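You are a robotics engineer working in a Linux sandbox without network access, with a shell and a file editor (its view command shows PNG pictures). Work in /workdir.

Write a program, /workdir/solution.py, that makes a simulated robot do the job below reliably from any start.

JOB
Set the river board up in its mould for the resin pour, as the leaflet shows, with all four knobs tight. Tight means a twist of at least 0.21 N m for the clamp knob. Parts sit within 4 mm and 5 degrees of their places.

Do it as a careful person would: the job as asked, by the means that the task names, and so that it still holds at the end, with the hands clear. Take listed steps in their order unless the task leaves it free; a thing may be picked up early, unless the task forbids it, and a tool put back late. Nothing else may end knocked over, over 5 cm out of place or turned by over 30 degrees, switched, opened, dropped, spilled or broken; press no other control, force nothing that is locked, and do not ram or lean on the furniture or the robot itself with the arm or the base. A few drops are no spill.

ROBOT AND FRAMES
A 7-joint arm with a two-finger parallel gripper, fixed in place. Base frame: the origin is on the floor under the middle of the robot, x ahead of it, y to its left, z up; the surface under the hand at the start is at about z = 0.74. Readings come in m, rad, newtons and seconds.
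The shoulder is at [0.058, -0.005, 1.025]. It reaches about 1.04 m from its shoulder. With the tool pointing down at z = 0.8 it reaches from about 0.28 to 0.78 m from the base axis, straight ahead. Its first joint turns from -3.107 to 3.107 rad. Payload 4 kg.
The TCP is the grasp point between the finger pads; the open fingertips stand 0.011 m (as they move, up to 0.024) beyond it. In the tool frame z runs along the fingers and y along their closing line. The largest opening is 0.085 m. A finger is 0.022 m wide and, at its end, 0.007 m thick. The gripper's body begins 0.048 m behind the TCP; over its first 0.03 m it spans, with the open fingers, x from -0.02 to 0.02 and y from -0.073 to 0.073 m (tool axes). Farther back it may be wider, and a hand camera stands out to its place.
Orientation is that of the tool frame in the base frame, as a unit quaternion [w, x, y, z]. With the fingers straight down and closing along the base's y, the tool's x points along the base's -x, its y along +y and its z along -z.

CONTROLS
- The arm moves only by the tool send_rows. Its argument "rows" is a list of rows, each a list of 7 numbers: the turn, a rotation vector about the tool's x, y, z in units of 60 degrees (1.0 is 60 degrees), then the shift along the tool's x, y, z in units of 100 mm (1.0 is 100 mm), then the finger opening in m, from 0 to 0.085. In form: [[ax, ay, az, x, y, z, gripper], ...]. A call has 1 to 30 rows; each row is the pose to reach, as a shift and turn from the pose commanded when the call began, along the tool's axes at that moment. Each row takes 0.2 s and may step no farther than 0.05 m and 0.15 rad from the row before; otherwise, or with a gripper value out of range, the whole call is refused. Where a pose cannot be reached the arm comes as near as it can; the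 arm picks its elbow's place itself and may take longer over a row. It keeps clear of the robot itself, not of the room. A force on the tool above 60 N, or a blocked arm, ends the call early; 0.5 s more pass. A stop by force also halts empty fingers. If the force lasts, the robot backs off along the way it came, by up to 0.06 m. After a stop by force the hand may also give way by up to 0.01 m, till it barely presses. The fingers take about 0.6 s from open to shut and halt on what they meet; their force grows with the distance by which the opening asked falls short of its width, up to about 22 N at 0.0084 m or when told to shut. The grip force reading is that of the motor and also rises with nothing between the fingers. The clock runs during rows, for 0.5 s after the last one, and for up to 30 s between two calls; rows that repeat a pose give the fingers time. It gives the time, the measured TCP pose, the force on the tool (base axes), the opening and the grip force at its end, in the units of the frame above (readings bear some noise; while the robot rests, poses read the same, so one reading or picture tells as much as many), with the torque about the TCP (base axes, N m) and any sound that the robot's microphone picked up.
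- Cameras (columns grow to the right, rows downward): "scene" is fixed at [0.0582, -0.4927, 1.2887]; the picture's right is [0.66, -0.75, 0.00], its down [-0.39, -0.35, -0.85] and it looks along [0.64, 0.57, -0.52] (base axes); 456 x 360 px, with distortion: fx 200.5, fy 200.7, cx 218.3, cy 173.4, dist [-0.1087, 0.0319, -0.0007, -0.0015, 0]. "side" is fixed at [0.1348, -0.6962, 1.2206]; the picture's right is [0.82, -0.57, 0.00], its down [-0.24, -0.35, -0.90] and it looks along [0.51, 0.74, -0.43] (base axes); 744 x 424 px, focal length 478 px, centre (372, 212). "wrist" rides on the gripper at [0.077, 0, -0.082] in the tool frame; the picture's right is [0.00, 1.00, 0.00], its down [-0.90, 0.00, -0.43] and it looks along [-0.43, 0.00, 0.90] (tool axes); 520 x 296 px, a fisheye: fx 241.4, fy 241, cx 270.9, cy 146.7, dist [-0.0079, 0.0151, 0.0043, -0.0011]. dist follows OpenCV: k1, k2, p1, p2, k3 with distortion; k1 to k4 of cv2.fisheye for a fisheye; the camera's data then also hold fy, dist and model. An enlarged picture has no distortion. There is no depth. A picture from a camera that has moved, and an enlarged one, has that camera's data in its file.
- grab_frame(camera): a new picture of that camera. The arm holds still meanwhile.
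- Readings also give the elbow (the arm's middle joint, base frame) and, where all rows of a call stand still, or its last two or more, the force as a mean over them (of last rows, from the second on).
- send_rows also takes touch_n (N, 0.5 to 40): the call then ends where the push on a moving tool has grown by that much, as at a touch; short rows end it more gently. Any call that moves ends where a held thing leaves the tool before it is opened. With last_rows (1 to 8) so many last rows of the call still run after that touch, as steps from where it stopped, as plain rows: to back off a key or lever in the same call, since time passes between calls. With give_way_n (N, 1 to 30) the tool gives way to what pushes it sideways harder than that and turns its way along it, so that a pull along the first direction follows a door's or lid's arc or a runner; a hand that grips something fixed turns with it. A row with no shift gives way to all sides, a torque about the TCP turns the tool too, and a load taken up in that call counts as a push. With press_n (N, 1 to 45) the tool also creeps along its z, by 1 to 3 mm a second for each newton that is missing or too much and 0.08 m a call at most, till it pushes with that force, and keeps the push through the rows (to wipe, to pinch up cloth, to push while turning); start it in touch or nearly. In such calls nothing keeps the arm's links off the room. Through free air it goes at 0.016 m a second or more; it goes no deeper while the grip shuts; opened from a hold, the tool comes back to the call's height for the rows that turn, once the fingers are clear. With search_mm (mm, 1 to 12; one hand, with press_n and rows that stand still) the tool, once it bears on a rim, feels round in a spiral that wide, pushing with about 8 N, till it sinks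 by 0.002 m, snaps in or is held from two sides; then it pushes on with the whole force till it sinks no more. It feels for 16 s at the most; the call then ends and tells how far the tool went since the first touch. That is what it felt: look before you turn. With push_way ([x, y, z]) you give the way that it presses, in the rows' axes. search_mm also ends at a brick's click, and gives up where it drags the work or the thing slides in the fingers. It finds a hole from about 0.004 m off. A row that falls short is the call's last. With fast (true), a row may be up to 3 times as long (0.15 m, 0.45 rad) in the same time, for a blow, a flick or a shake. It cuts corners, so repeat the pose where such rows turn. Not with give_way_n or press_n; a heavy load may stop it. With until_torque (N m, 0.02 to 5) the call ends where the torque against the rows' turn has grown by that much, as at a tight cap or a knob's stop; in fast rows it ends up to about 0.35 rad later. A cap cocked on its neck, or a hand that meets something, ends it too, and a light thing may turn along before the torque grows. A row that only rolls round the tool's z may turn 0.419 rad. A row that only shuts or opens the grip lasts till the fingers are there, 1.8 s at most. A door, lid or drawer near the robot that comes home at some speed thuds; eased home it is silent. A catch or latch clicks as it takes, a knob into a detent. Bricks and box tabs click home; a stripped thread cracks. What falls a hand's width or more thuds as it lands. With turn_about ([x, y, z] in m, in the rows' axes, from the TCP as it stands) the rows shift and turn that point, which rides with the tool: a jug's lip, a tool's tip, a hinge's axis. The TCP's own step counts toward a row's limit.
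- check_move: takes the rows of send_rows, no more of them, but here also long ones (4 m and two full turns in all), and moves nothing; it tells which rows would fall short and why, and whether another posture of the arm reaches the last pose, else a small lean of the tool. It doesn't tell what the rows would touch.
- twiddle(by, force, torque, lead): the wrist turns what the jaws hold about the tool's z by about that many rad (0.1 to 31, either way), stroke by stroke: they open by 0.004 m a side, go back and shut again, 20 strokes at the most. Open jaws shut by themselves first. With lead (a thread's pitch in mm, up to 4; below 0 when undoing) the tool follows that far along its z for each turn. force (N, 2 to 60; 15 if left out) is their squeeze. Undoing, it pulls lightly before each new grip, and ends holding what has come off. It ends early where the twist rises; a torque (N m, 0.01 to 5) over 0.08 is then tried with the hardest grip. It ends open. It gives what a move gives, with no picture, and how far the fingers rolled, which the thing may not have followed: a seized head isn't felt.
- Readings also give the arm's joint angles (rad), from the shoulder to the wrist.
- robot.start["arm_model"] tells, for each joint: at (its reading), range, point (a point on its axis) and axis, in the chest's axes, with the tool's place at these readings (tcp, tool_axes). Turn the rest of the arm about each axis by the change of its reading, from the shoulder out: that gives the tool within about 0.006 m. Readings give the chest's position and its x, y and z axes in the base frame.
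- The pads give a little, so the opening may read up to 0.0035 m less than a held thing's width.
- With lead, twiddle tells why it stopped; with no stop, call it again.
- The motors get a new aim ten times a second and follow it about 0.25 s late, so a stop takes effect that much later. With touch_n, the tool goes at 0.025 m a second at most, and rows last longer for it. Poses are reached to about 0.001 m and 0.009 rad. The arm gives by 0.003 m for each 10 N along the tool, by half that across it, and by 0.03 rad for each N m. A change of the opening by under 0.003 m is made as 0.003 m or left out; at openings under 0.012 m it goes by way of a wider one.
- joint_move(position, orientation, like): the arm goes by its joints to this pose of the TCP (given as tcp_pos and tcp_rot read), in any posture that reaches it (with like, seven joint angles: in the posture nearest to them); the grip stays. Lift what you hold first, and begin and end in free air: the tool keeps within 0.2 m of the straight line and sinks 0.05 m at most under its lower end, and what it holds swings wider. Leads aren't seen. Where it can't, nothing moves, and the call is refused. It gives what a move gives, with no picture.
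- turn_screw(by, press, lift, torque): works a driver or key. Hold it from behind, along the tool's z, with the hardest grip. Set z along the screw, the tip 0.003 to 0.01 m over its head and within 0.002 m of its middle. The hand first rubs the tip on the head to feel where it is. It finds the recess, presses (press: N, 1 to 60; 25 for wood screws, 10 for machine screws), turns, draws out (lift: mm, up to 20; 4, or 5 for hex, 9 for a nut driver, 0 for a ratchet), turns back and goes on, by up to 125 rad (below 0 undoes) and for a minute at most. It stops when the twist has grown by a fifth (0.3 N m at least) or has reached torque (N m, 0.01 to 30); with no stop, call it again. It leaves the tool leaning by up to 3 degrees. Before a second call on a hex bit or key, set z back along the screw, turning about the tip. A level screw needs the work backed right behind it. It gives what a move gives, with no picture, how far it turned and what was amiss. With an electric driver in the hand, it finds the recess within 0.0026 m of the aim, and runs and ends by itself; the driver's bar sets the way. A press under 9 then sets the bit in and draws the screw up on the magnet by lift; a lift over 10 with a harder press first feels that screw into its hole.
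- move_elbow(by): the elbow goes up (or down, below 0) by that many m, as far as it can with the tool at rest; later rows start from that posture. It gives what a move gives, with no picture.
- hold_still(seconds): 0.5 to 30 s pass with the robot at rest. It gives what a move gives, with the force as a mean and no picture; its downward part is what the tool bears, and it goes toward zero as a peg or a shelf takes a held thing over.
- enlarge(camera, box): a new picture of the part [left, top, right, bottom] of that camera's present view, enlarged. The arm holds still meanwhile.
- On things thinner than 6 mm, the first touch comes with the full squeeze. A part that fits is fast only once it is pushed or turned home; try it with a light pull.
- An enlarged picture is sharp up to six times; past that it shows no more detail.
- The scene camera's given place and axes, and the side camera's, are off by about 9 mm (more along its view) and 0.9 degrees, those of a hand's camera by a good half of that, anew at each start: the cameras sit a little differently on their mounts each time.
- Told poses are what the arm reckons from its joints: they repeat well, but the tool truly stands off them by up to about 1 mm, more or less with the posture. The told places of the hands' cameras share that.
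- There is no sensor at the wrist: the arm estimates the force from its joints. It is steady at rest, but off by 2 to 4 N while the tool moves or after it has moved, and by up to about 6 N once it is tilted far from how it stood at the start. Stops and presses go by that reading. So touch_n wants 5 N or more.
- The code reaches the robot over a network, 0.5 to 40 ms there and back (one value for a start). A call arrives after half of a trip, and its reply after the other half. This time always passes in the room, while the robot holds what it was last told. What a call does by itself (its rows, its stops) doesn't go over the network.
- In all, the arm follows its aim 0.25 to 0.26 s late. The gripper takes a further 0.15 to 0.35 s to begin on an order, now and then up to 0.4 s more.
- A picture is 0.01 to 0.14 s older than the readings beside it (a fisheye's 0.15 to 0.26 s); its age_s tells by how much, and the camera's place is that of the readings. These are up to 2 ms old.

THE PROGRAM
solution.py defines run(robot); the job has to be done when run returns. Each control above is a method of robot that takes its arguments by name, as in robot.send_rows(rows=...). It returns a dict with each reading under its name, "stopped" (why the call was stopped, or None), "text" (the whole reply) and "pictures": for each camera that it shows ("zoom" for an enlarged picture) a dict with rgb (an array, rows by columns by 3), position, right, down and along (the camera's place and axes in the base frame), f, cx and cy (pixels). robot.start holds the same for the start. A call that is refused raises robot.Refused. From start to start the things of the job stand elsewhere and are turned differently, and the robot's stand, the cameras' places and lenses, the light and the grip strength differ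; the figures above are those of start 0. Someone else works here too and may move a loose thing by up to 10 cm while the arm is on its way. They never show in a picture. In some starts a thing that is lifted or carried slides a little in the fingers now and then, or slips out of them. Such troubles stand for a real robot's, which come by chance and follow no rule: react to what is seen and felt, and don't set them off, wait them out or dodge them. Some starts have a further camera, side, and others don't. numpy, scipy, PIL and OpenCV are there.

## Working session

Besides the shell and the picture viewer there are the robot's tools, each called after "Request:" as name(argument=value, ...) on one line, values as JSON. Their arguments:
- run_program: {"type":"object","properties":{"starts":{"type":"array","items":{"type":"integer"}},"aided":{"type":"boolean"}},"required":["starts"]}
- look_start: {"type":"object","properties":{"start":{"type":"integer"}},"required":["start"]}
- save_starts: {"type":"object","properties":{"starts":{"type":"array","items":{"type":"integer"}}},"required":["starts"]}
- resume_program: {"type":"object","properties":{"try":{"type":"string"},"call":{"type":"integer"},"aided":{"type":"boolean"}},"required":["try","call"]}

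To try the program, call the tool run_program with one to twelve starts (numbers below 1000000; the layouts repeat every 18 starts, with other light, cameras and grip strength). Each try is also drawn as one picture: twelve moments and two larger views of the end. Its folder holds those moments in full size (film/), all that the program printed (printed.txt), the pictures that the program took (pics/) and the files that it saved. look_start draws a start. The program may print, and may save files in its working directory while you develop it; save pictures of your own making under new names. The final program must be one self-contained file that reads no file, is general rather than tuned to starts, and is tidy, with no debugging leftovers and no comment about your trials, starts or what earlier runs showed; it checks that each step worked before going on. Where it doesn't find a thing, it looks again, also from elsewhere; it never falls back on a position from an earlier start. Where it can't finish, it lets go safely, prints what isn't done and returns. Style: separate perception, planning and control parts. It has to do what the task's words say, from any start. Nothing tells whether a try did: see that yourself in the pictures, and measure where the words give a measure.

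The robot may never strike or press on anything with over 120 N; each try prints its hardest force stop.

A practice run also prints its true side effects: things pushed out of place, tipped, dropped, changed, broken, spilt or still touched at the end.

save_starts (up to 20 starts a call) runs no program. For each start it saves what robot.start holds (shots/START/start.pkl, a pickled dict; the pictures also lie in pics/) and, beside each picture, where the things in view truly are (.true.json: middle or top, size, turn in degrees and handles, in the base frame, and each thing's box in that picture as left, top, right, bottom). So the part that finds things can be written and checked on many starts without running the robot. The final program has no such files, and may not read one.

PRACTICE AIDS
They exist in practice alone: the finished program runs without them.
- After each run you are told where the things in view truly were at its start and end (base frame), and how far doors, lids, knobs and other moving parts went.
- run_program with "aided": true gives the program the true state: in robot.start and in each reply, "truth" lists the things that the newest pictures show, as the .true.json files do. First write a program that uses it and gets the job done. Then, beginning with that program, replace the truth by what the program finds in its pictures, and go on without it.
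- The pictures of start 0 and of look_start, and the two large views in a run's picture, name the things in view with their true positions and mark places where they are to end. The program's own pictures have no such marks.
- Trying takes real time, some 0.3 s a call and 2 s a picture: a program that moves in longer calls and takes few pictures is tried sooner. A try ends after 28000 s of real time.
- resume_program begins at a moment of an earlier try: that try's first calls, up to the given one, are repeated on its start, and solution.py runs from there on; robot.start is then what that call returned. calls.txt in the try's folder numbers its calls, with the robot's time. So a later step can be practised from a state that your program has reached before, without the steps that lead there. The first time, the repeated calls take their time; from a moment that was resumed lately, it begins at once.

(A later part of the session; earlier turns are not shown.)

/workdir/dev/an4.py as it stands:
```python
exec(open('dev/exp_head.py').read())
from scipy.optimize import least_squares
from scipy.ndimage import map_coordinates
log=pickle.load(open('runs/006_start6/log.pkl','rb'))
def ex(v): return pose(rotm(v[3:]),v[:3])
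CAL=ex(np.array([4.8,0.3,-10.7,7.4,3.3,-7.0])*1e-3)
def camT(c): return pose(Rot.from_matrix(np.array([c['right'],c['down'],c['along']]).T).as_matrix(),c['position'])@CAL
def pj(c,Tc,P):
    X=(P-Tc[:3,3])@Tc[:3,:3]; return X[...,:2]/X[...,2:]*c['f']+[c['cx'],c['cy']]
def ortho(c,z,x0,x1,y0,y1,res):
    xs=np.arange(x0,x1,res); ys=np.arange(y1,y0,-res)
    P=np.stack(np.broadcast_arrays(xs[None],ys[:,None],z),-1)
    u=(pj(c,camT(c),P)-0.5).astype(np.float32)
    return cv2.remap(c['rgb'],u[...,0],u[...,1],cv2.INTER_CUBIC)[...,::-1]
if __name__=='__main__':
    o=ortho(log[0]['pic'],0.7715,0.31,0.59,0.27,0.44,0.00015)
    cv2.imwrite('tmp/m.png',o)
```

View /workdir/tmp/m.png

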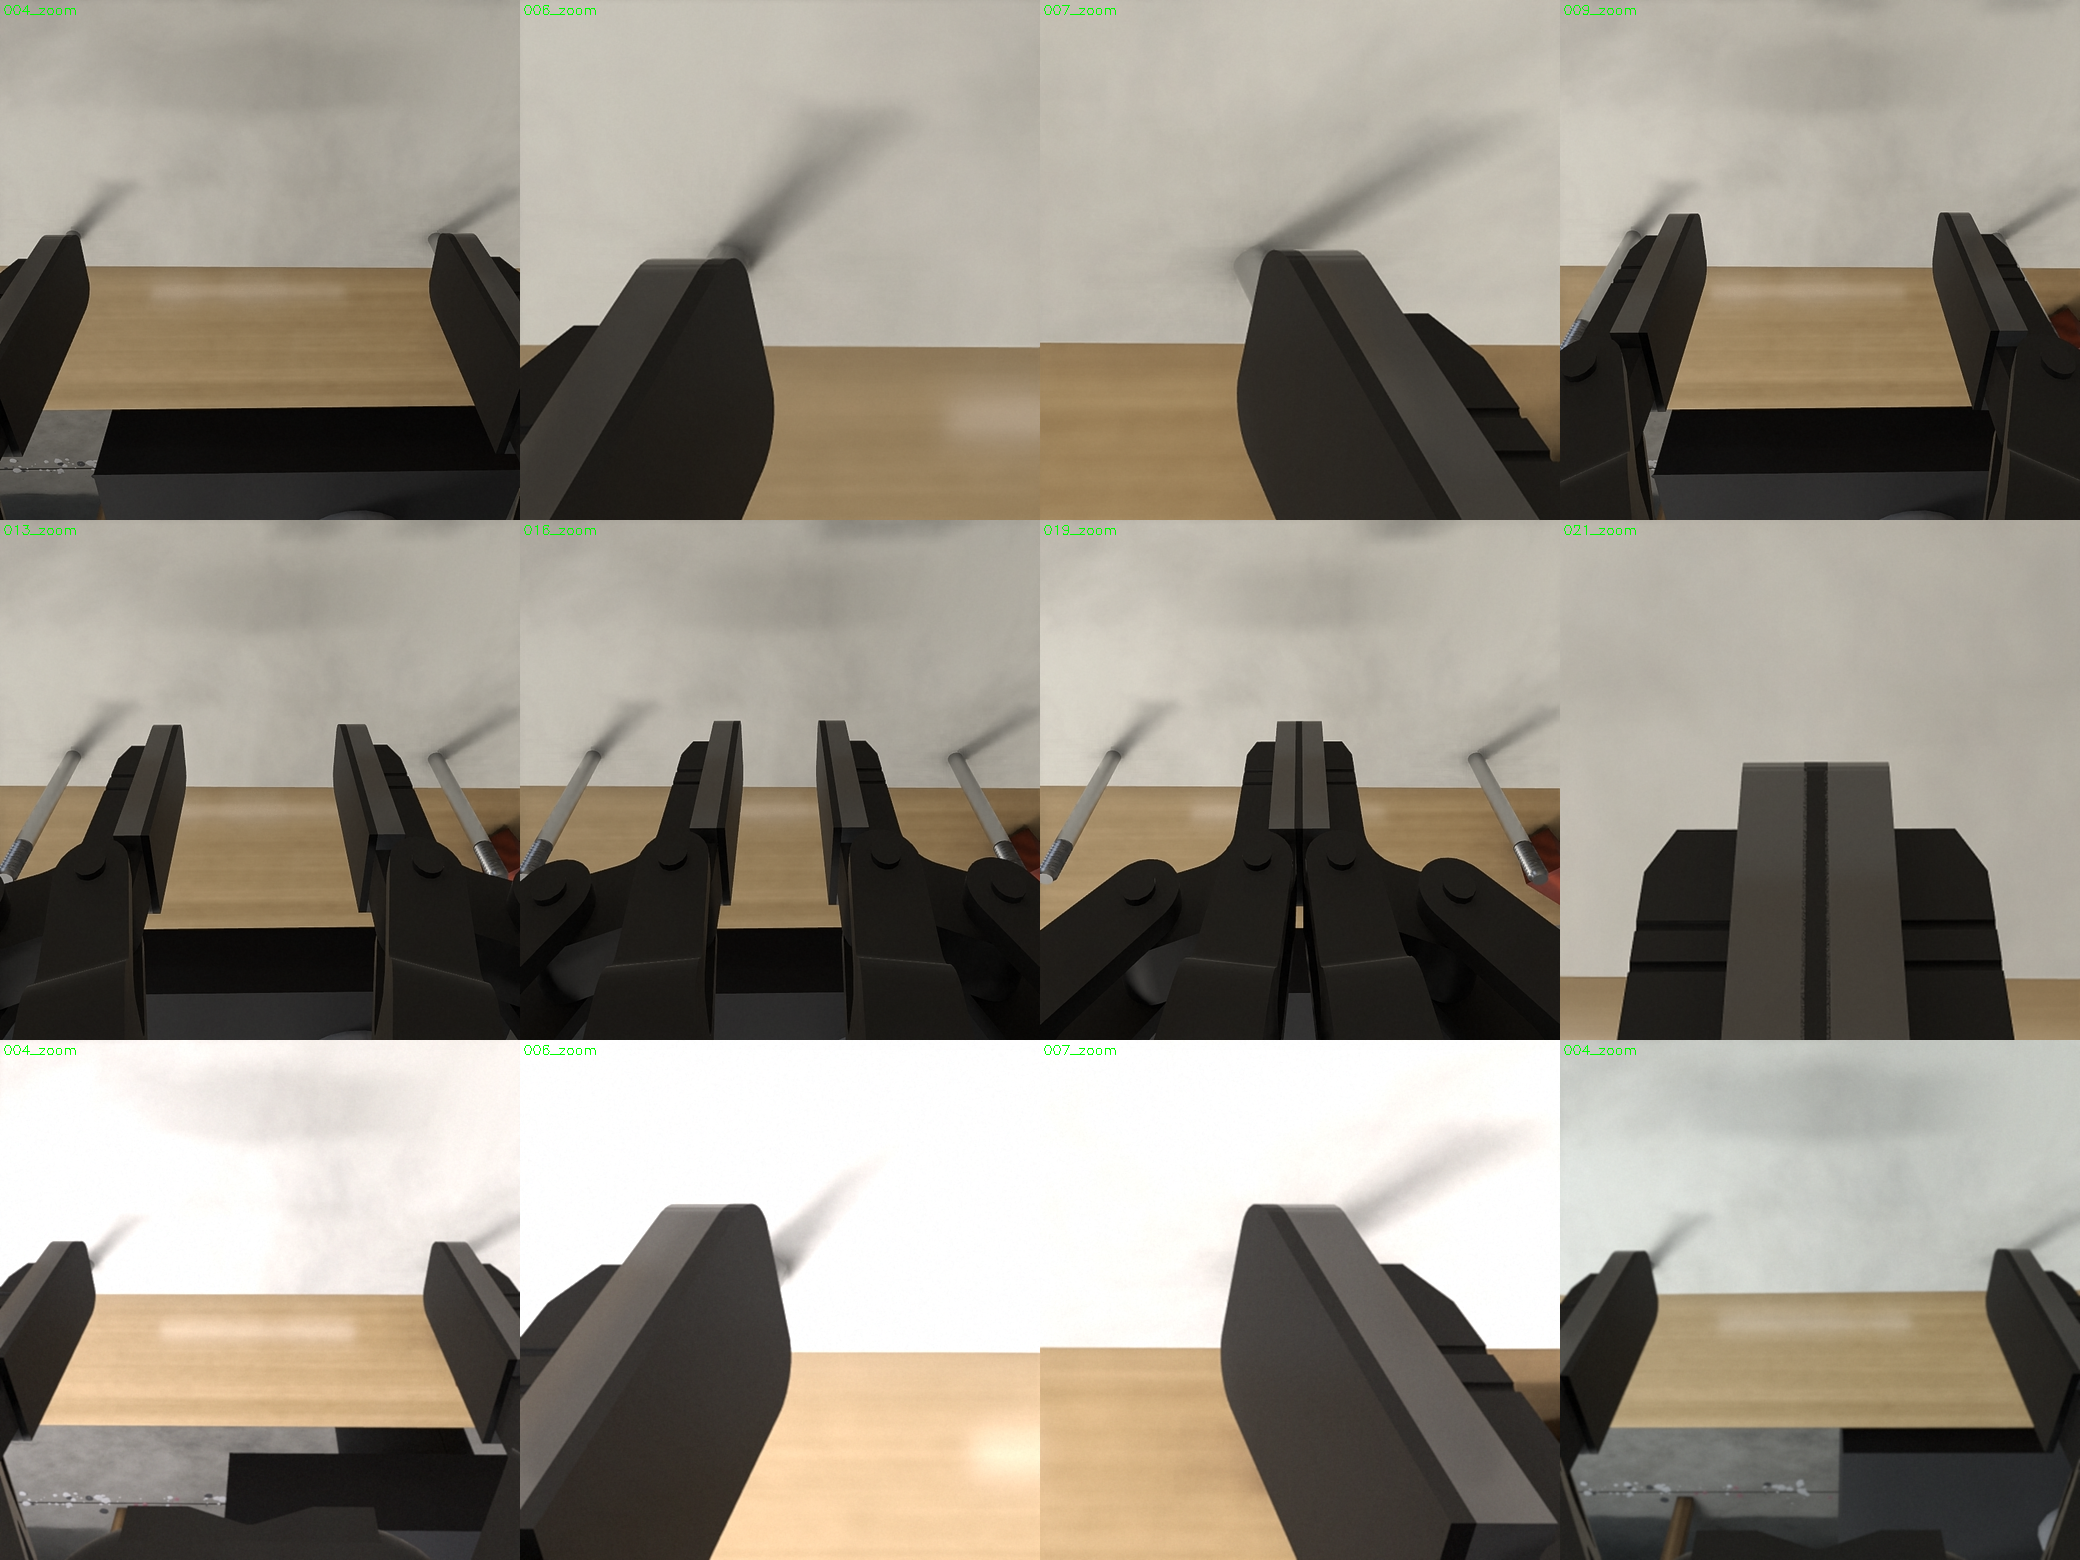

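```bash
cd /workdir; cat > dev/an5.py <<'EOF'
exec(open('dev/an4.py').read().split("if __name__")[0])
def grid(o,x0,y1,res,step=0.01):
    o=o.copy()
    for x in np.arange(np.ceil(x0/step)*step,x0+o.shape[1]*res,step):
        u=int(round((x-x0)/res)); cv2.line(o,(u,0),(u,12),(0,255,0)); cv2.putText(o,'%.0f'%(x*1000),(u-12,24),0,0.4,(0,255,0))
    for y in np.arange(np.floor(y1/step)*step,y1-o.shape[0]*res,-step):
        v=int(round((y1-y)/res)); cv2.line(o,(0,v),(12,v),(0,255,0)); cv2.putText(o,'%.0f'%(y*1000),(14,v+4),0,0.4,(0,255,0))
    return o
def samp(c,P):
    u=pj(c,camT(c),P)-0.5; g=cv2.GaussianBlur(c['rgb'].astype(np.float32),(0,0),0.6)
    return np.stack([map_coordinates(g[...,k],[u[...,1],u[...,0]],order=3,mode='nearest') for k in range(3)],-1)
def edges(c,A,B,w=0.0005,thr=25):
    A=np.array(A);B=np.array(B);L=np.linalg.norm(B-A);d=(B-A)/L;n=np.cross(d,[0,0,1])
    s=np.arange(0,L,0.00002); v=np.mean([samp(c,A+s[:,None]*d+n*o) for o in np.linspace(-w,w,5)],0)
    g=np.linalg.norm(np.gradient(v,axis=0),axis=1)/0.02
    k=np.where((g[1:-1]>g[:-2])&(g[1:-1]>=g[2:])&(g[1:-1]>thr))[0]+1
    ax=np.abs(d).argmax()
    return ' '.join('%.2f(%d)'%((A+s[i]*d)[ax]*1000,g[i]) for i in k)
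if __name__=='__main__':
    P=[l['pic'] for l in log]
    for i,l in enumerate(log[:23]): print(i,l['tag'],l['P'],end='; ')
    print()
    print('slab pale x', edges(P[0],[0.31,0.312,0.768],[0.59,0.312,0.768]))
    print('slab dark x', edges(P[0],[0.31,0.397,0.768],[0.59,0.397,0.768]))
    print('wall x', edges(P[9],[0.29,0.463,0.788],[0.61,0.463,0.788],thr=15))
    print('wall x groove', edges(P[9],[0.29,0.470,0.788],[0.61,0.470,0.788],thr=15))
    print('wall close x', edges(P[10],[0.295,0.463,0.788],[0.37,0.463,0.788],thr=15), '|', edges(P[10],[0.295,0.470,0.788],[0.37,0.470,0.788],thr=15))
    print('wall close x', edges(P[11],[0.53,0.463,0.788],[0.605,0.463,0.788],thr=15), '|', edges(P[11],[0.53,0.470,0.788],[0.605,0.470,0.788],thr=15))
    print('wall close y', edges(P[11],[0.545,0.445,0.788],[0.545,0.48,0.788],thr=15), '|', edges(P[11],[0.581,0.445,0.788],[0.581,0.48,0.788],thr=15))
    print('wall close y', edges(P[10],[0.355,0.445,0.788],[0.355,0.48,0.788],thr=15), '|', edges(P[10],[0.319,0.445,0.788],[0.319,0.48,0.788],thr=15))
    print('bar x', edges(P[17],[0.40,-0.128,0.764],[0.62,-0.128,0.764]))
    print('bar close', edges(P[18],[0.41,-0.128,0.764],[0.45,-0.128,0.764]),'|',edges(P[18],[0.431,-0.145,0.764],[0.431,-0.11,0.764]))
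    print('key x', edges(P[20],[0.285,-0.238,0.778],[0.39,-0.238,0.778],thr=15))
    for x in (0.298,0.31,0.33,0.339,0.348,0.368,0.38): print('key y',x, edges(P[20],[x,-0.255,0.778],[x,-0.22,0.778],w=0.0002,thr=20))
    print('short', edges(P[21],[0.45,-0.293,0.788],[0.61,-0.293,0.788],thr=15),'|',edges(P[21],[0.53,-0.305,0.788],[0.53,-0.28,0.788],thr=10))
    for i in range(12,16):
        c=P[i]; x,y,_=log[i]['P']; print('stud',edges(c,[x-0.009,y,0.831],[x+0.009,y,0.831]),'|',edges(c,[x,y-0.009,0.831],[x,y+0.009,0.831]), '| plate',edges(c,[x+np.sign(x-0.48)*0.012,y,0.76],[x+np.sign(x-0.48)*0.032,y,0.76]))
EOF
python3 dev/an5.py
```

```text
0 slabs [0.45  0.355 0.768]; 1 slab [0.365 0.307 0.768]; 2 slab [0.42  0.307 0.768]; 3 slab [0.48  0.307 0.768]; 4 slab [0.535 0.307 0.768]; 5 slab [0.365 0.402 0.768]; 6 slab [0.42  0.402 0.768]; 7 slab [0.48  0.402 0.768]; 8 slab [0.535 0.402 0.768]; 9 walls [0.45  0.487 0.788]; 10 wall [0.335 0.463 0.788]; 11 wall [0.565 0.463 0.788]; 12 stud [0.402 0.177 0.82 ]; 13 stud [0.558 0.177 0.82 ]; 14 stud [ 0.558 -0.017  0.82 ]; 15 stud [ 0.402 -0.017  0.82 ]; 16 stud [ 0.402 -0.017  0.81 ]; 17 bars [ 0.51  -0.155  0.764]; 18 bar [ 0.432 -0.128  0.764]; 19 bar [ 0.588 -0.128  0.764]; 20 key [ 0.339 -0.238  0.778]; 21 short [ 0.53  -0.293  0.788]; 22 small [ 0.4  -0.33  0.76]; 
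slab pale x 326.90(38) 341.42(102) 342.90(107) 368.28(102) 369.56(124) 437.56(129) 439.02(26) 463.52(118) 485.80(95) 507.44(66) 511.12(141) 531.64(125) 532.82(136) 558.56(132) 559.66(140) 574.68(87) 576.52(29)
slab dark x 326.22(42) 341.00(151) 342.52(164) 367.86(173) 369.28(162) 389.06(76) 401.38(38) 414.74(26) 531.12(240) 532.48(235) 557.92(253) 559.30(239) 574.24(36)
wall x 300.80(27) 351.20(120) 359.92(120) 541.16(116) 549.88(99) 600.40(43)
wall x groove 295.32(22) 300.72(38) 313.58(96) 325.98(108) 575.22(98) 587.70(87) 600.36(50)
wall close x 296.04(17) 300.26(158) 302.30(15) 343.24(16) 344.88(15) 350.78(403) 354.90(24) 355.20(30) 355.92(60) 357.58(30) 357.82(24) 358.28(20) 358.80(17) 359.56(371) | 295.58(15) 300.20(144) 300.86(22) 312.42(17) 312.80(252) 317.02(81) 318.90(17) 319.58(19) 320.06(15) 320.28(15) 321.20(21) 321.98(19) 325.56(311) 325.98(22) 330.58(16)
wall close x 540.80(343) 541.80(16) 545.44(74) 549.50(317) 550.52(15) 600.12(115) | 545.92(16) 546.50(18) 548.14(19) 549.56(15) 574.74(250) 583.78(16) 584.14(61) 586.94(15) 587.46(248) 600.06(84) 600.66(15) 602.50(20)
wall close y 455.20(194) 459.68(397) 460.08(17) 468.24(20) 468.70(391) 469.16(17) 473.14(151) 477.52(22) | 455.38(113) 468.40(256) 468.78(19) 470.78(18) 471.36(15) 474.44(16)
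wall close y 454.56(23) 455.10(220) 459.20(15) 459.60(486) 460.22(30) 460.60(27) 462.26(25) 464.60(19) 467.38(16) 468.64(464) 469.12(15) 473.12(291) 473.62(18) 473.96(19) 477.48(17) | 454.94(109) 467.92(272) 468.42(34) 468.82(43) 469.34(32) 470.20(17) 471.68(20) 472.50(17) 475.12(15) 475.90(25) 476.62(20)
bar x 415.36(192) 426.80(274) 432.32(30) 436.62(262) 584.44(224) 594.02(264) 594.74(41) 605.68(144) 608.10(34) 609.02(51)
bar close 414.46(32) 415.02(524) 418.08(25) 425.96(35) 426.32(826) 426.74(123) 427.50(239) 427.80(50) 427.94(52) 428.64(25) 435.48(29) 436.44(694) | -140.92(25) -138.42(93) -138.02(903) -137.72(43) -132.80(26) -132.44(648) -126.04(27) -124.74(28) -123.68(149) -122.80(36) -122.28(1000) -116.72(1000) -116.40(75)
key x 293.38(26) 293.68(33) 295.82(134) 296.68(99) 382.30(199) 383.26(221) 384.32(17) 385.02(17)
key y 0.298 -250.00(163) -248.80(123) -226.92(39) -225.86(168)
key y 0.31 -253.90(21) -248.20(107) -246.96(107) -228.62(65) -227.96(36) -227.56(145)
key y 0.33 -251.08(20) -249.40(20) -248.58(20) -245.16(103) -243.88(156) -231.50(73) -230.36(124)
key y 0.339 -248.18(25) -243.74(117) -242.52(189) -232.76(68) -231.66(114)
key y 0.348 -251.38(20) -249.88(21) -244.92(115) -243.64(162) -238.82(21) -231.50(51) -230.40(106)
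key y 0.368 -253.06(21) -252.50(20) -249.52(24) -247.70(116) -246.50(170) -228.40(58) -227.30(118)
key y 0.38 -249.36(171) -248.18(179) -238.08(20) -226.60(55) -225.50(166)
short 456.50(100) 457.44(23) 603.90(85) 604.74(137) | -298.70(71) -297.34(99) -290.56(10) -287.66(31) -286.70(45)
stud 397.46(729) 397.84(71) 398.34(788) 404.12(518) 405.10(231) 405.44(32) | 170.14(28) 170.60(34) 171.18(32) 171.72(42) 171.92(27) 172.10(202) 172.44(61) 172.84(126) 173.20(523) 179.06(779) 179.90(403) 185.08(32) | plate 381.40(29) 380.56(410) 372.66(25)
stud 553.42(25) 555.36(447) 556.04(161) 556.30(102) 556.76(48) 557.20(60) 557.72(29) 558.08(30) 558.32(43) 558.74(37) 558.92(39) 559.66(35) 559.78(34) 560.32(28) 560.56(28) 562.00(578) 562.28(44) 562.42(39) 562.62(30) 562.96(99) 563.38(34) 563.60(51) 563.94(40) 564.16(40) | 168.64(33) 170.60(25) 172.16(226) 172.62(107) 173.12(308) 173.78(26) 178.86(416) 179.60(368) 179.86(51) | plate 579.04(28) 579.80(86) 580.28(355) 580.62(65) 580.84(37)
stud 554.98(25) 555.38(27) 556.12(144) 556.36(133) 557.14(57) 557.40(71) 557.82(137) 558.34(32) 558.56(51) 559.04(63) 559.18(65) 559.46(45) 559.60(36) 560.22(36) 560.78(145) 561.14(147) 561.70(56) 562.12(80) 562.58(77) 563.00(103) 563.56(67) 563.74(66) 563.96(47) 564.12(56) 564.50(39) | -20.90(26) -20.10(30) -19.70(35) -19.44(71) -19.30(64) -18.84(82) -18.58(84) -18.30(254) -17.04(358) -16.30(35) -15.68(38) -14.74(25) -13.94(25) -13.44(31) -12.30(35) -11.72(161) -11.38(367) -11.04(42) -10.64(214) | plate 579.10(32) 579.40(38) 580.36(307) 580.76(48)
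stud 398.44(210) 398.92(101) 399.18(103) 399.36(82) 399.74(158) 400.14(184) 400.58(52) 400.88(66) 401.24(60) 401.72(66) 401.98(64) 402.26(39) 402.94(163) 403.18(158) 403.60(40) 404.18(62) 404.50(118) 404.64(124) 405.04(52) 405.32(82) 405.62(42) 405.76(43) 406.14(56) 406.38(48) 406.62(53) 406.96(33) | -21.44(29) -20.92(43) -20.64(31) -20.48(44) -20.02(63) -19.86(48) -19.60(51) -19.22(38) -18.94(171) -18.58(72) -18.32(538) -18.04(202) -17.00(827) -11.10(637) -10.70(101) -10.30(381) | plate 381.86(26) 381.28(77) 380.78(271) 380.42(25)
```

```bash
cd /workdir && ls -la . dev tmp runs | head -100 && cat dev/exp_head.py
```

```text
.:
total 40
drwxr-xr-x  8 agent agent 4096 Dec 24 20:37 .
drwxr-xr-x 22 root  root  4096 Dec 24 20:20 ..
drwxr-xr-x  2 agent agent 4096 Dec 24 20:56 dev
drwxr-xr-x  2 agent agent 4096 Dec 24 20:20 pics
drwxr-xr-x 15 agent agent 4096 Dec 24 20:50 runs
drwxr-xr-x 20 agent agent 4096 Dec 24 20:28 shots
-rw-r--r--  1 agent agent 6082 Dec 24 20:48 solution.py
drwxr-xr-x  3 agent agent 4096 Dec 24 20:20 start0
drwxr-xr-x  2 agent agent 4096 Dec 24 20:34 tmp

dev:
total 36
drwxr-xr-x 2 agent agent 4096 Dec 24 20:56 .
drwxr-xr-x 8 agent agent 4096 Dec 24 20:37 ..
-rw-r--r-- 1 agent agent  642 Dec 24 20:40 an1.py
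-rw-r--r-- 1 agent agent 2717 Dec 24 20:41 an2.py
-rw-r--r-- 1 agent agent 1197 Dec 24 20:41 an3.py
-rw-r--r-- 1 agent agent  873 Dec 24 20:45 an4.py
-rw-r--r-- 1 agent agent 3045 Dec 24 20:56 an5.py
-rw-r--r-- 1 agent agent 4917 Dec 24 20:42 exp_head.py

runs:
total 60
drwxr-xr-x 15 agent agent 4096 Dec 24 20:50 .
drwxr-xr-x  8 agent agent 4096 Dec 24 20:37 ..
drwxr-xr-x  4 agent agent 4096 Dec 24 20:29 002_start0
drwxr-xr-x  4 agent agent 4096 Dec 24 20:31 003_start0
drwxr-xr-x  4 agent agent 4096 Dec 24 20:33 004_start1
drwxr-xr-x  4 agent agent 4096 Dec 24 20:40 005_start6
drwxr-xr-x  4 agent agent 4096 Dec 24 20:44 006_start6
drwxr-xr-x  4 agent agent 4096 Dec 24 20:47 007_start6
drwxr-xr-x  4 agent agent 4096 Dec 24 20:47 007_start7
drwxr-xr-x  4 agent agent 4096 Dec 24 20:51 008_start10
drwxr-xr-x  4 agent agent 4096 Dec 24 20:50 008_start11
drwxr-xr-x  4 agent agent 4096 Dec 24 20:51 008_start13
drwxr-xr-x  4 agent agent 4096 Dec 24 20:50 008_start4
drwxr-xr-x  4 agent agent 4096 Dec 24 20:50 008_start6
drwxr-xr-x  4 agent agent 4096 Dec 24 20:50 008_start7

tmp:
total 19312
drwxr-xr-x 2 agent agent    4096 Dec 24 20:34 .
drwxr-xr-x 8 agent agent    4096 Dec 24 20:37 ..
-rw-r--r-- 1 agent agent    1385 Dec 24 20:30 exp_head.py
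-rw-r--r-- 1 agent agent 3215713 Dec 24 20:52 m.png
-rw-r--r-- 1 agent agent 1500903 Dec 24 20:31 m1.png
-rw-r--r-- 1 agent agent 3602095 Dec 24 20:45 m2.png
-rw-r--r-- 1 agent agent 1460796 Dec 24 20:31 m3.png
-rw-r--r-- 1 agent agent 1423110 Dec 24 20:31 m4.png
-rw-r--r-- 1 agent agent     740 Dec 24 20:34 mont.py
-rw-r--r-- 1 agent agent 2845592 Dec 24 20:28 side0.png
-rw-r--r-- 1 agent agent 2817452 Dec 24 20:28 side1.png
-rw-r--r-- 1 agent agent 2876989 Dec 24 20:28 side2.png
import numpy as np, cv2, pickle, time
from scipy.spatial.transform import Rotation as Rot
np.set_printoptions(precision=4,suppress=True,linewidth=200)
def rotm(v): return cv2.Rodrigues(np.asarray(v,float))[0]
def rotv(R): return Rot.from_matrix(R).as_rotvec()
def pose(R=None,p=(0,0,0)):
    T=np.eye(4)
    if R is not None: T[:3,:3]=R
    T[:3,3]=p; return T
def inv(T): return pose(T[:3,:3].T,-T[:3,:3].T@T[:3,3])
def Rq(q): return Rot.from_quat([q[1],q[2],q[3],q[0]]).as_matrix()
def down(yaw=0, pitch=0, roll=0):
    "yaw: direction of tool x (camera side); pitch>0 leans tool z toward tool x"
    return rotm([0,0,yaw]) @ np.diag([1.,-1,-1]) @ rotm([0,pitch,0]) @ rotm([roll,0,0])
MOUNT=pose(rotm([0,0,np.pi/2])@rotm([np.radians(-25.5),0,0]),[0.0769,0,-0.0812])
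class Kin:
    def __init__(s,start):
        m=start['arm_model']; C=np.array(start['chest axes']).T; o=np.array(start['chest position'])
        s.q0=np.array(m['at']); s.lim=np.array(m['range'])
        s.ax=np.array(m['axis'])@C.T; s.ax/=np.linalg.norm(s.ax,axis=1)[:,None]
        s.pt=np.array(m['point'])@C.T+o
        s.T0=pose(Rot.from_matrix(C@np.array(m['tool_axes']).T).as_matrix(), C@m['tcp']+o)
    def fk(s,q):
        R=np.eye(3); t=np.zeros(3); A=np.empty((7,3)); P=np.empty((7,3))
        for i in range(7):
            A[i]=R@s.ax[i]; P[i]=R@s.pt[i]+t
            Ri=rotm(s.ax[i]*(q[i]-s.q0[i]))
            t=t+R@(s.pt[i]-Ri@s.pt[i]); R=R@Ri
        T=pose(R,t)@s.T0
        J=np.vstack([np.cross(A,T[:3,3]-P).T,A.T])
        return T,J,P
    def ik(s,T,q,n=60):
        q=np.array(q,float); W=np.array([1,1,1,.3,.3,.3])
        for _ in range(n):
            F,J,P=s.fk(q)
            e=np.r_[T[:3,3]-F[:3,3],rotv(T[:3,:3]@F[:3,:3].T)]*W
            if np.linalg.norm(e)<1e-4: return q
            J=J*W[:,None]
            dq=J.T@np.linalg.solve(J@J.T+1e-4*np.eye(6),e)
            q=np.clip(q+dq*min(1,0.4/np.abs(dq).max()),s.lim[:,0]+0.05,s.lim[:,1]-0.05)
        return None
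    def solve(s,T):
        w=T[:3,3]-0.31*T[:3,2]; az=np.arctan2(w[1],w[0]-0.06)
        best=None
        for q7 in (0,2,-2):
            q=s.ik(T,[-az,0.6,0,1.2,0,1.3,q7])
            if q is not None and (best is None or abs(q[2])+abs(q[4])<abs(best[2])+abs(best[4])): best=q
        return best
def proj(c,P):
    d=np.array(P)-c['position']; x,y,z=d@c['right'],d@c['down'],d@c['along']
    r=np.hypot(x,y); th=np.arctan2(r,z); k=c['dist']
    td=th*(1+k[0]*th**2+k[1]*th**4+k[2]*th**6+k[3]*th**8)
    return np.array([c['cx']+c['f']*td*x/r, c['cy']+c['fy']*td*y/r])
class A:
    def __init__(s, robot):
        s.r=robot; s.k=Kin(robot.start); s.log=[]; s.cal=np.eye(4); s.note(robot.start); s.g=0.085; s.C=s.T.copy()
    def note(s,r):
        s.last=r; s.T=pose(Rq(r['tcp_rot']),r['tcp_pos']); s.q=np.array(r['joint angles']); return r
    def err(s,T):
        D=inv(T)@s.T; return np.r_[(s.T[:3,3]-T[:3,3])*1000,rotv(D[:3,:3])*1000].round(1)
    def go(s,T,g=None,hold=0,step=0.045,**kw):
        if g is not None: s.g=g
        D=inv(s.C)@T; s.C=T.copy(); d=D[:3,3]; rv=rotv(D[:3,:3])
        n=int(max(np.linalg.norm(d)/step, np.linalg.norm(rv)/0.14))+1
        rows=[[float(x) for x in list(rv*k/n/np.radians(60))+list(d*k/n*10)+[s.g]] for k in list(range(1,n+1))+[n]*hold]
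        s.note(s.r.send_rows(rows=rows,**kw))
        print('go',s.last['clock'],s.err(T), s.q, s.last['contact_force'],s.last['width'],s.last['stopped'])
        return s.last
    def jump(s,T):
        q=s.k.solve(T)
        if q is None: print('no ik',T[:3,3]); return False
        x,y,z,w=Rot.from_matrix(T[:3,:3]).as_quat()
        try:
            s.note(s.r.joint_move(position=[float(v) for v in T[:3,3]],orientation=[float(v) for v in (w,x,y,z)],like=[float(v) for v in q]))
        except s.r.Refused as e:
            print('refused',e); return False
        s.C=T.copy(); print('jump',s.last['clock'],s.err(T),s.q,q,s.last['contact_force'],s.last['stopped']); return True
    def still(s,t=0.5):
        return s.note(s.r.hold_still(seconds=t))
    def zoom(s,P,half,tag=''):
        Tc=s.T@MOUNT@s.cal; c=dict(s.r.start['pictures']['wrist']); c.update(position=Tc[:3,3],right=Tc[:3,0],down=Tc[:3,1],along=Tc[:3,2])
        u=proj(c,P); u=np.clip(u,[half,half],[520-half,296-half])
        r=s.r.enlarge(camera='wrist', box=[float(u[0]-half),float(u[1]-half),float(u[0]+half),float(u[1]+half)])
        s.log.append(dict(tag=tag,pic=r['pictures']['zoom'],T=s.T.copy(),C=s.C.copy(),q=s.q.copy(),width=s.last['width'],P=np.array(P)))
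        return r
    def view(s,P,h,yaw,tilt=0,off=0.2):
        "camera h from P; line of sight tilted by tilt from the vertical (toward -tool x); P sits off rad above the picture's middle"
        pitch=np.radians(25.5)-off-tilt
        R=down(yaw,pitch); sight=down(yaw,-tilt)[:,2]
        return pose(R,np.array(P)-sight*h-R@MOUNT[:3,3])
    def save(s,name='log.pkl'):
        pickle.dump(s.log,open(name,'wb'))
```

```bash
cd /workdir && ls shots/0 shots/0/pics && cat shots/0/pics/*wrist*.true.json | head -150
```

```text
shots/0:
pics
start.pkl

shots/0/pics:
000_scene.json
000_scene.png
000_scene.true.json
000_side.json
000_side.png
000_side.true.json
000_wrist.json
000_wrist.png
000_wrist.true.json
{"time_s": 0.0, "things": [{"name": "mould base", "centre": [0.651, 0.084, 0.785], "size": [0.33, 0.2, 0.091], "yaw": -91.0, "tilt": 0, "foot_top_z": [0.74, 0.831], "box": [372, 143, 497, 244]}, {"name": "long mould wall", "centre": [0.61, 0.515, 0.768], "size": [0.3, 0.018, 0.04], "yaw": -1.0, "tilt": 0, "foot_top_z": [0.748, 0.788], "box": [515, 116, 550, 211]}, {"name": "short mould wall", "centre": [0.68, -0.238, 0.768], "size": [0.012, 0.149, 0.04], "yaw": -90.0, "tilt": 0, "foot_top_z": [0.748, 0.788], "box": [301, 171, 316, 237]}, {"name": "hold-down bar", "centre": [0.66, -0.128, 0.756], "size": [0.022, 0.192, 0.016], "yaw": -90.0, "tilt": 0, "foot_top_z": [0.748, 0.764], "box": [346, 151, 374, 229]}, {"name": "long mould wall", "centre": [0.609, 0.466, 0.768], "size": [0.3, 0.018, 0.04], "yaw": -1.0, "tilt": 0, "foot_top_z": [0.748, 0.788], "box": [502, 113, 550, 214]}, {"name": "short mould wall", "centre": [0.68, -0.293, 0.768], "size": [0.012, 0.149, 0.04], "yaw": -90.0, "tilt": 0, "foot_top_z": [0.748, 0.788], "box": [277, 170, 286, 238]}, {"name": "hold-down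 bar", "centre": [0.66, -0.183, 0.756], "size": [0.022, 0.192, 0.016], "yaw": -90.0, "tilt": 0, "foot_top_z": [0.748, 0.764], "box": [323, 152, 348, 230]}, {"name": "dark wood slab", "centre": [0.607, 0.404, 0.758], "size": [0.248, 0.054, 0.02], "yaw": -1.0, "tilt": 0, "foot_top_z": [0.748, 0.768], "box": [493, 122, 537, 205]}, {"name": "pale wood slab", "centre": [0.605, 0.31, 0.758], "size": [0.248, 0.055, 0.02], "yaw": -1.0, "tilt": 0, "foot_top_z": [0.748, 0.768], "box": [477, 119, 523, 207]}, {"name": "bow-tie key", "centre": [0.489, -0.128, 0.763], "size": [0.025, 0.088, 0.03], "yaw": -90.0, "tilt": 0, "foot_top_z": [0.748, 0.778], "box": [362, 91, 391, 143]}, {"name": "bow-tie key", "centre": [0.489, -0.183, 0.763], "size": [0.025, 0.088, 0.03], "yaw": -90.0, "tilt": 0, "foot_top_z": [0.748, 0.778], "box": [335, 89, 361, 143]}, {"name": "bow-tie key", "centre": [0.489, -0.238, 0.763], "size": [0.025, 0.088, 0.03], "yaw": -90.0, "tilt": 0, "foot_top_z": [0.748, 0.778], "box": [306, 87, 329, 142]}, {"name": "pressure pad", "centre": [0.745, -0.328, 0.758], "size": [0.024, 0.024, 0.02], "yaw": 8.0, "tilt": 0, "foot_top_z": [0.748, 0.768], "box": [258, 219, 270, 232]}, {"name": "pressure pad", "centre": [0.685, -0.352, 0.758], "size": [0.024, 0.024, 0.02], "yaw": -90.0, "tilt": 0, "foot_top_z": [0.748, 0.768], "box": [246, 197, 258, 212]}, {"name": "pressure pad", "centre": [0.63, -0.352, 0.758], "size": [0.024, 0.024, 0.02], "yaw": -90.0, "tilt": 0, "foot_top_z": [0.748, 0.768], "box": [244, 176, 258, 191]}, {"name": "pressure pad", "centre": [0.575, -0.352, 0.758], "size": [0.024, 0.024, 0.02], "yaw": -90.0, "tilt": 0, "foot_top_z": [0.748, 0.768], "box": [244, 151, 257, 166]}]}
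```

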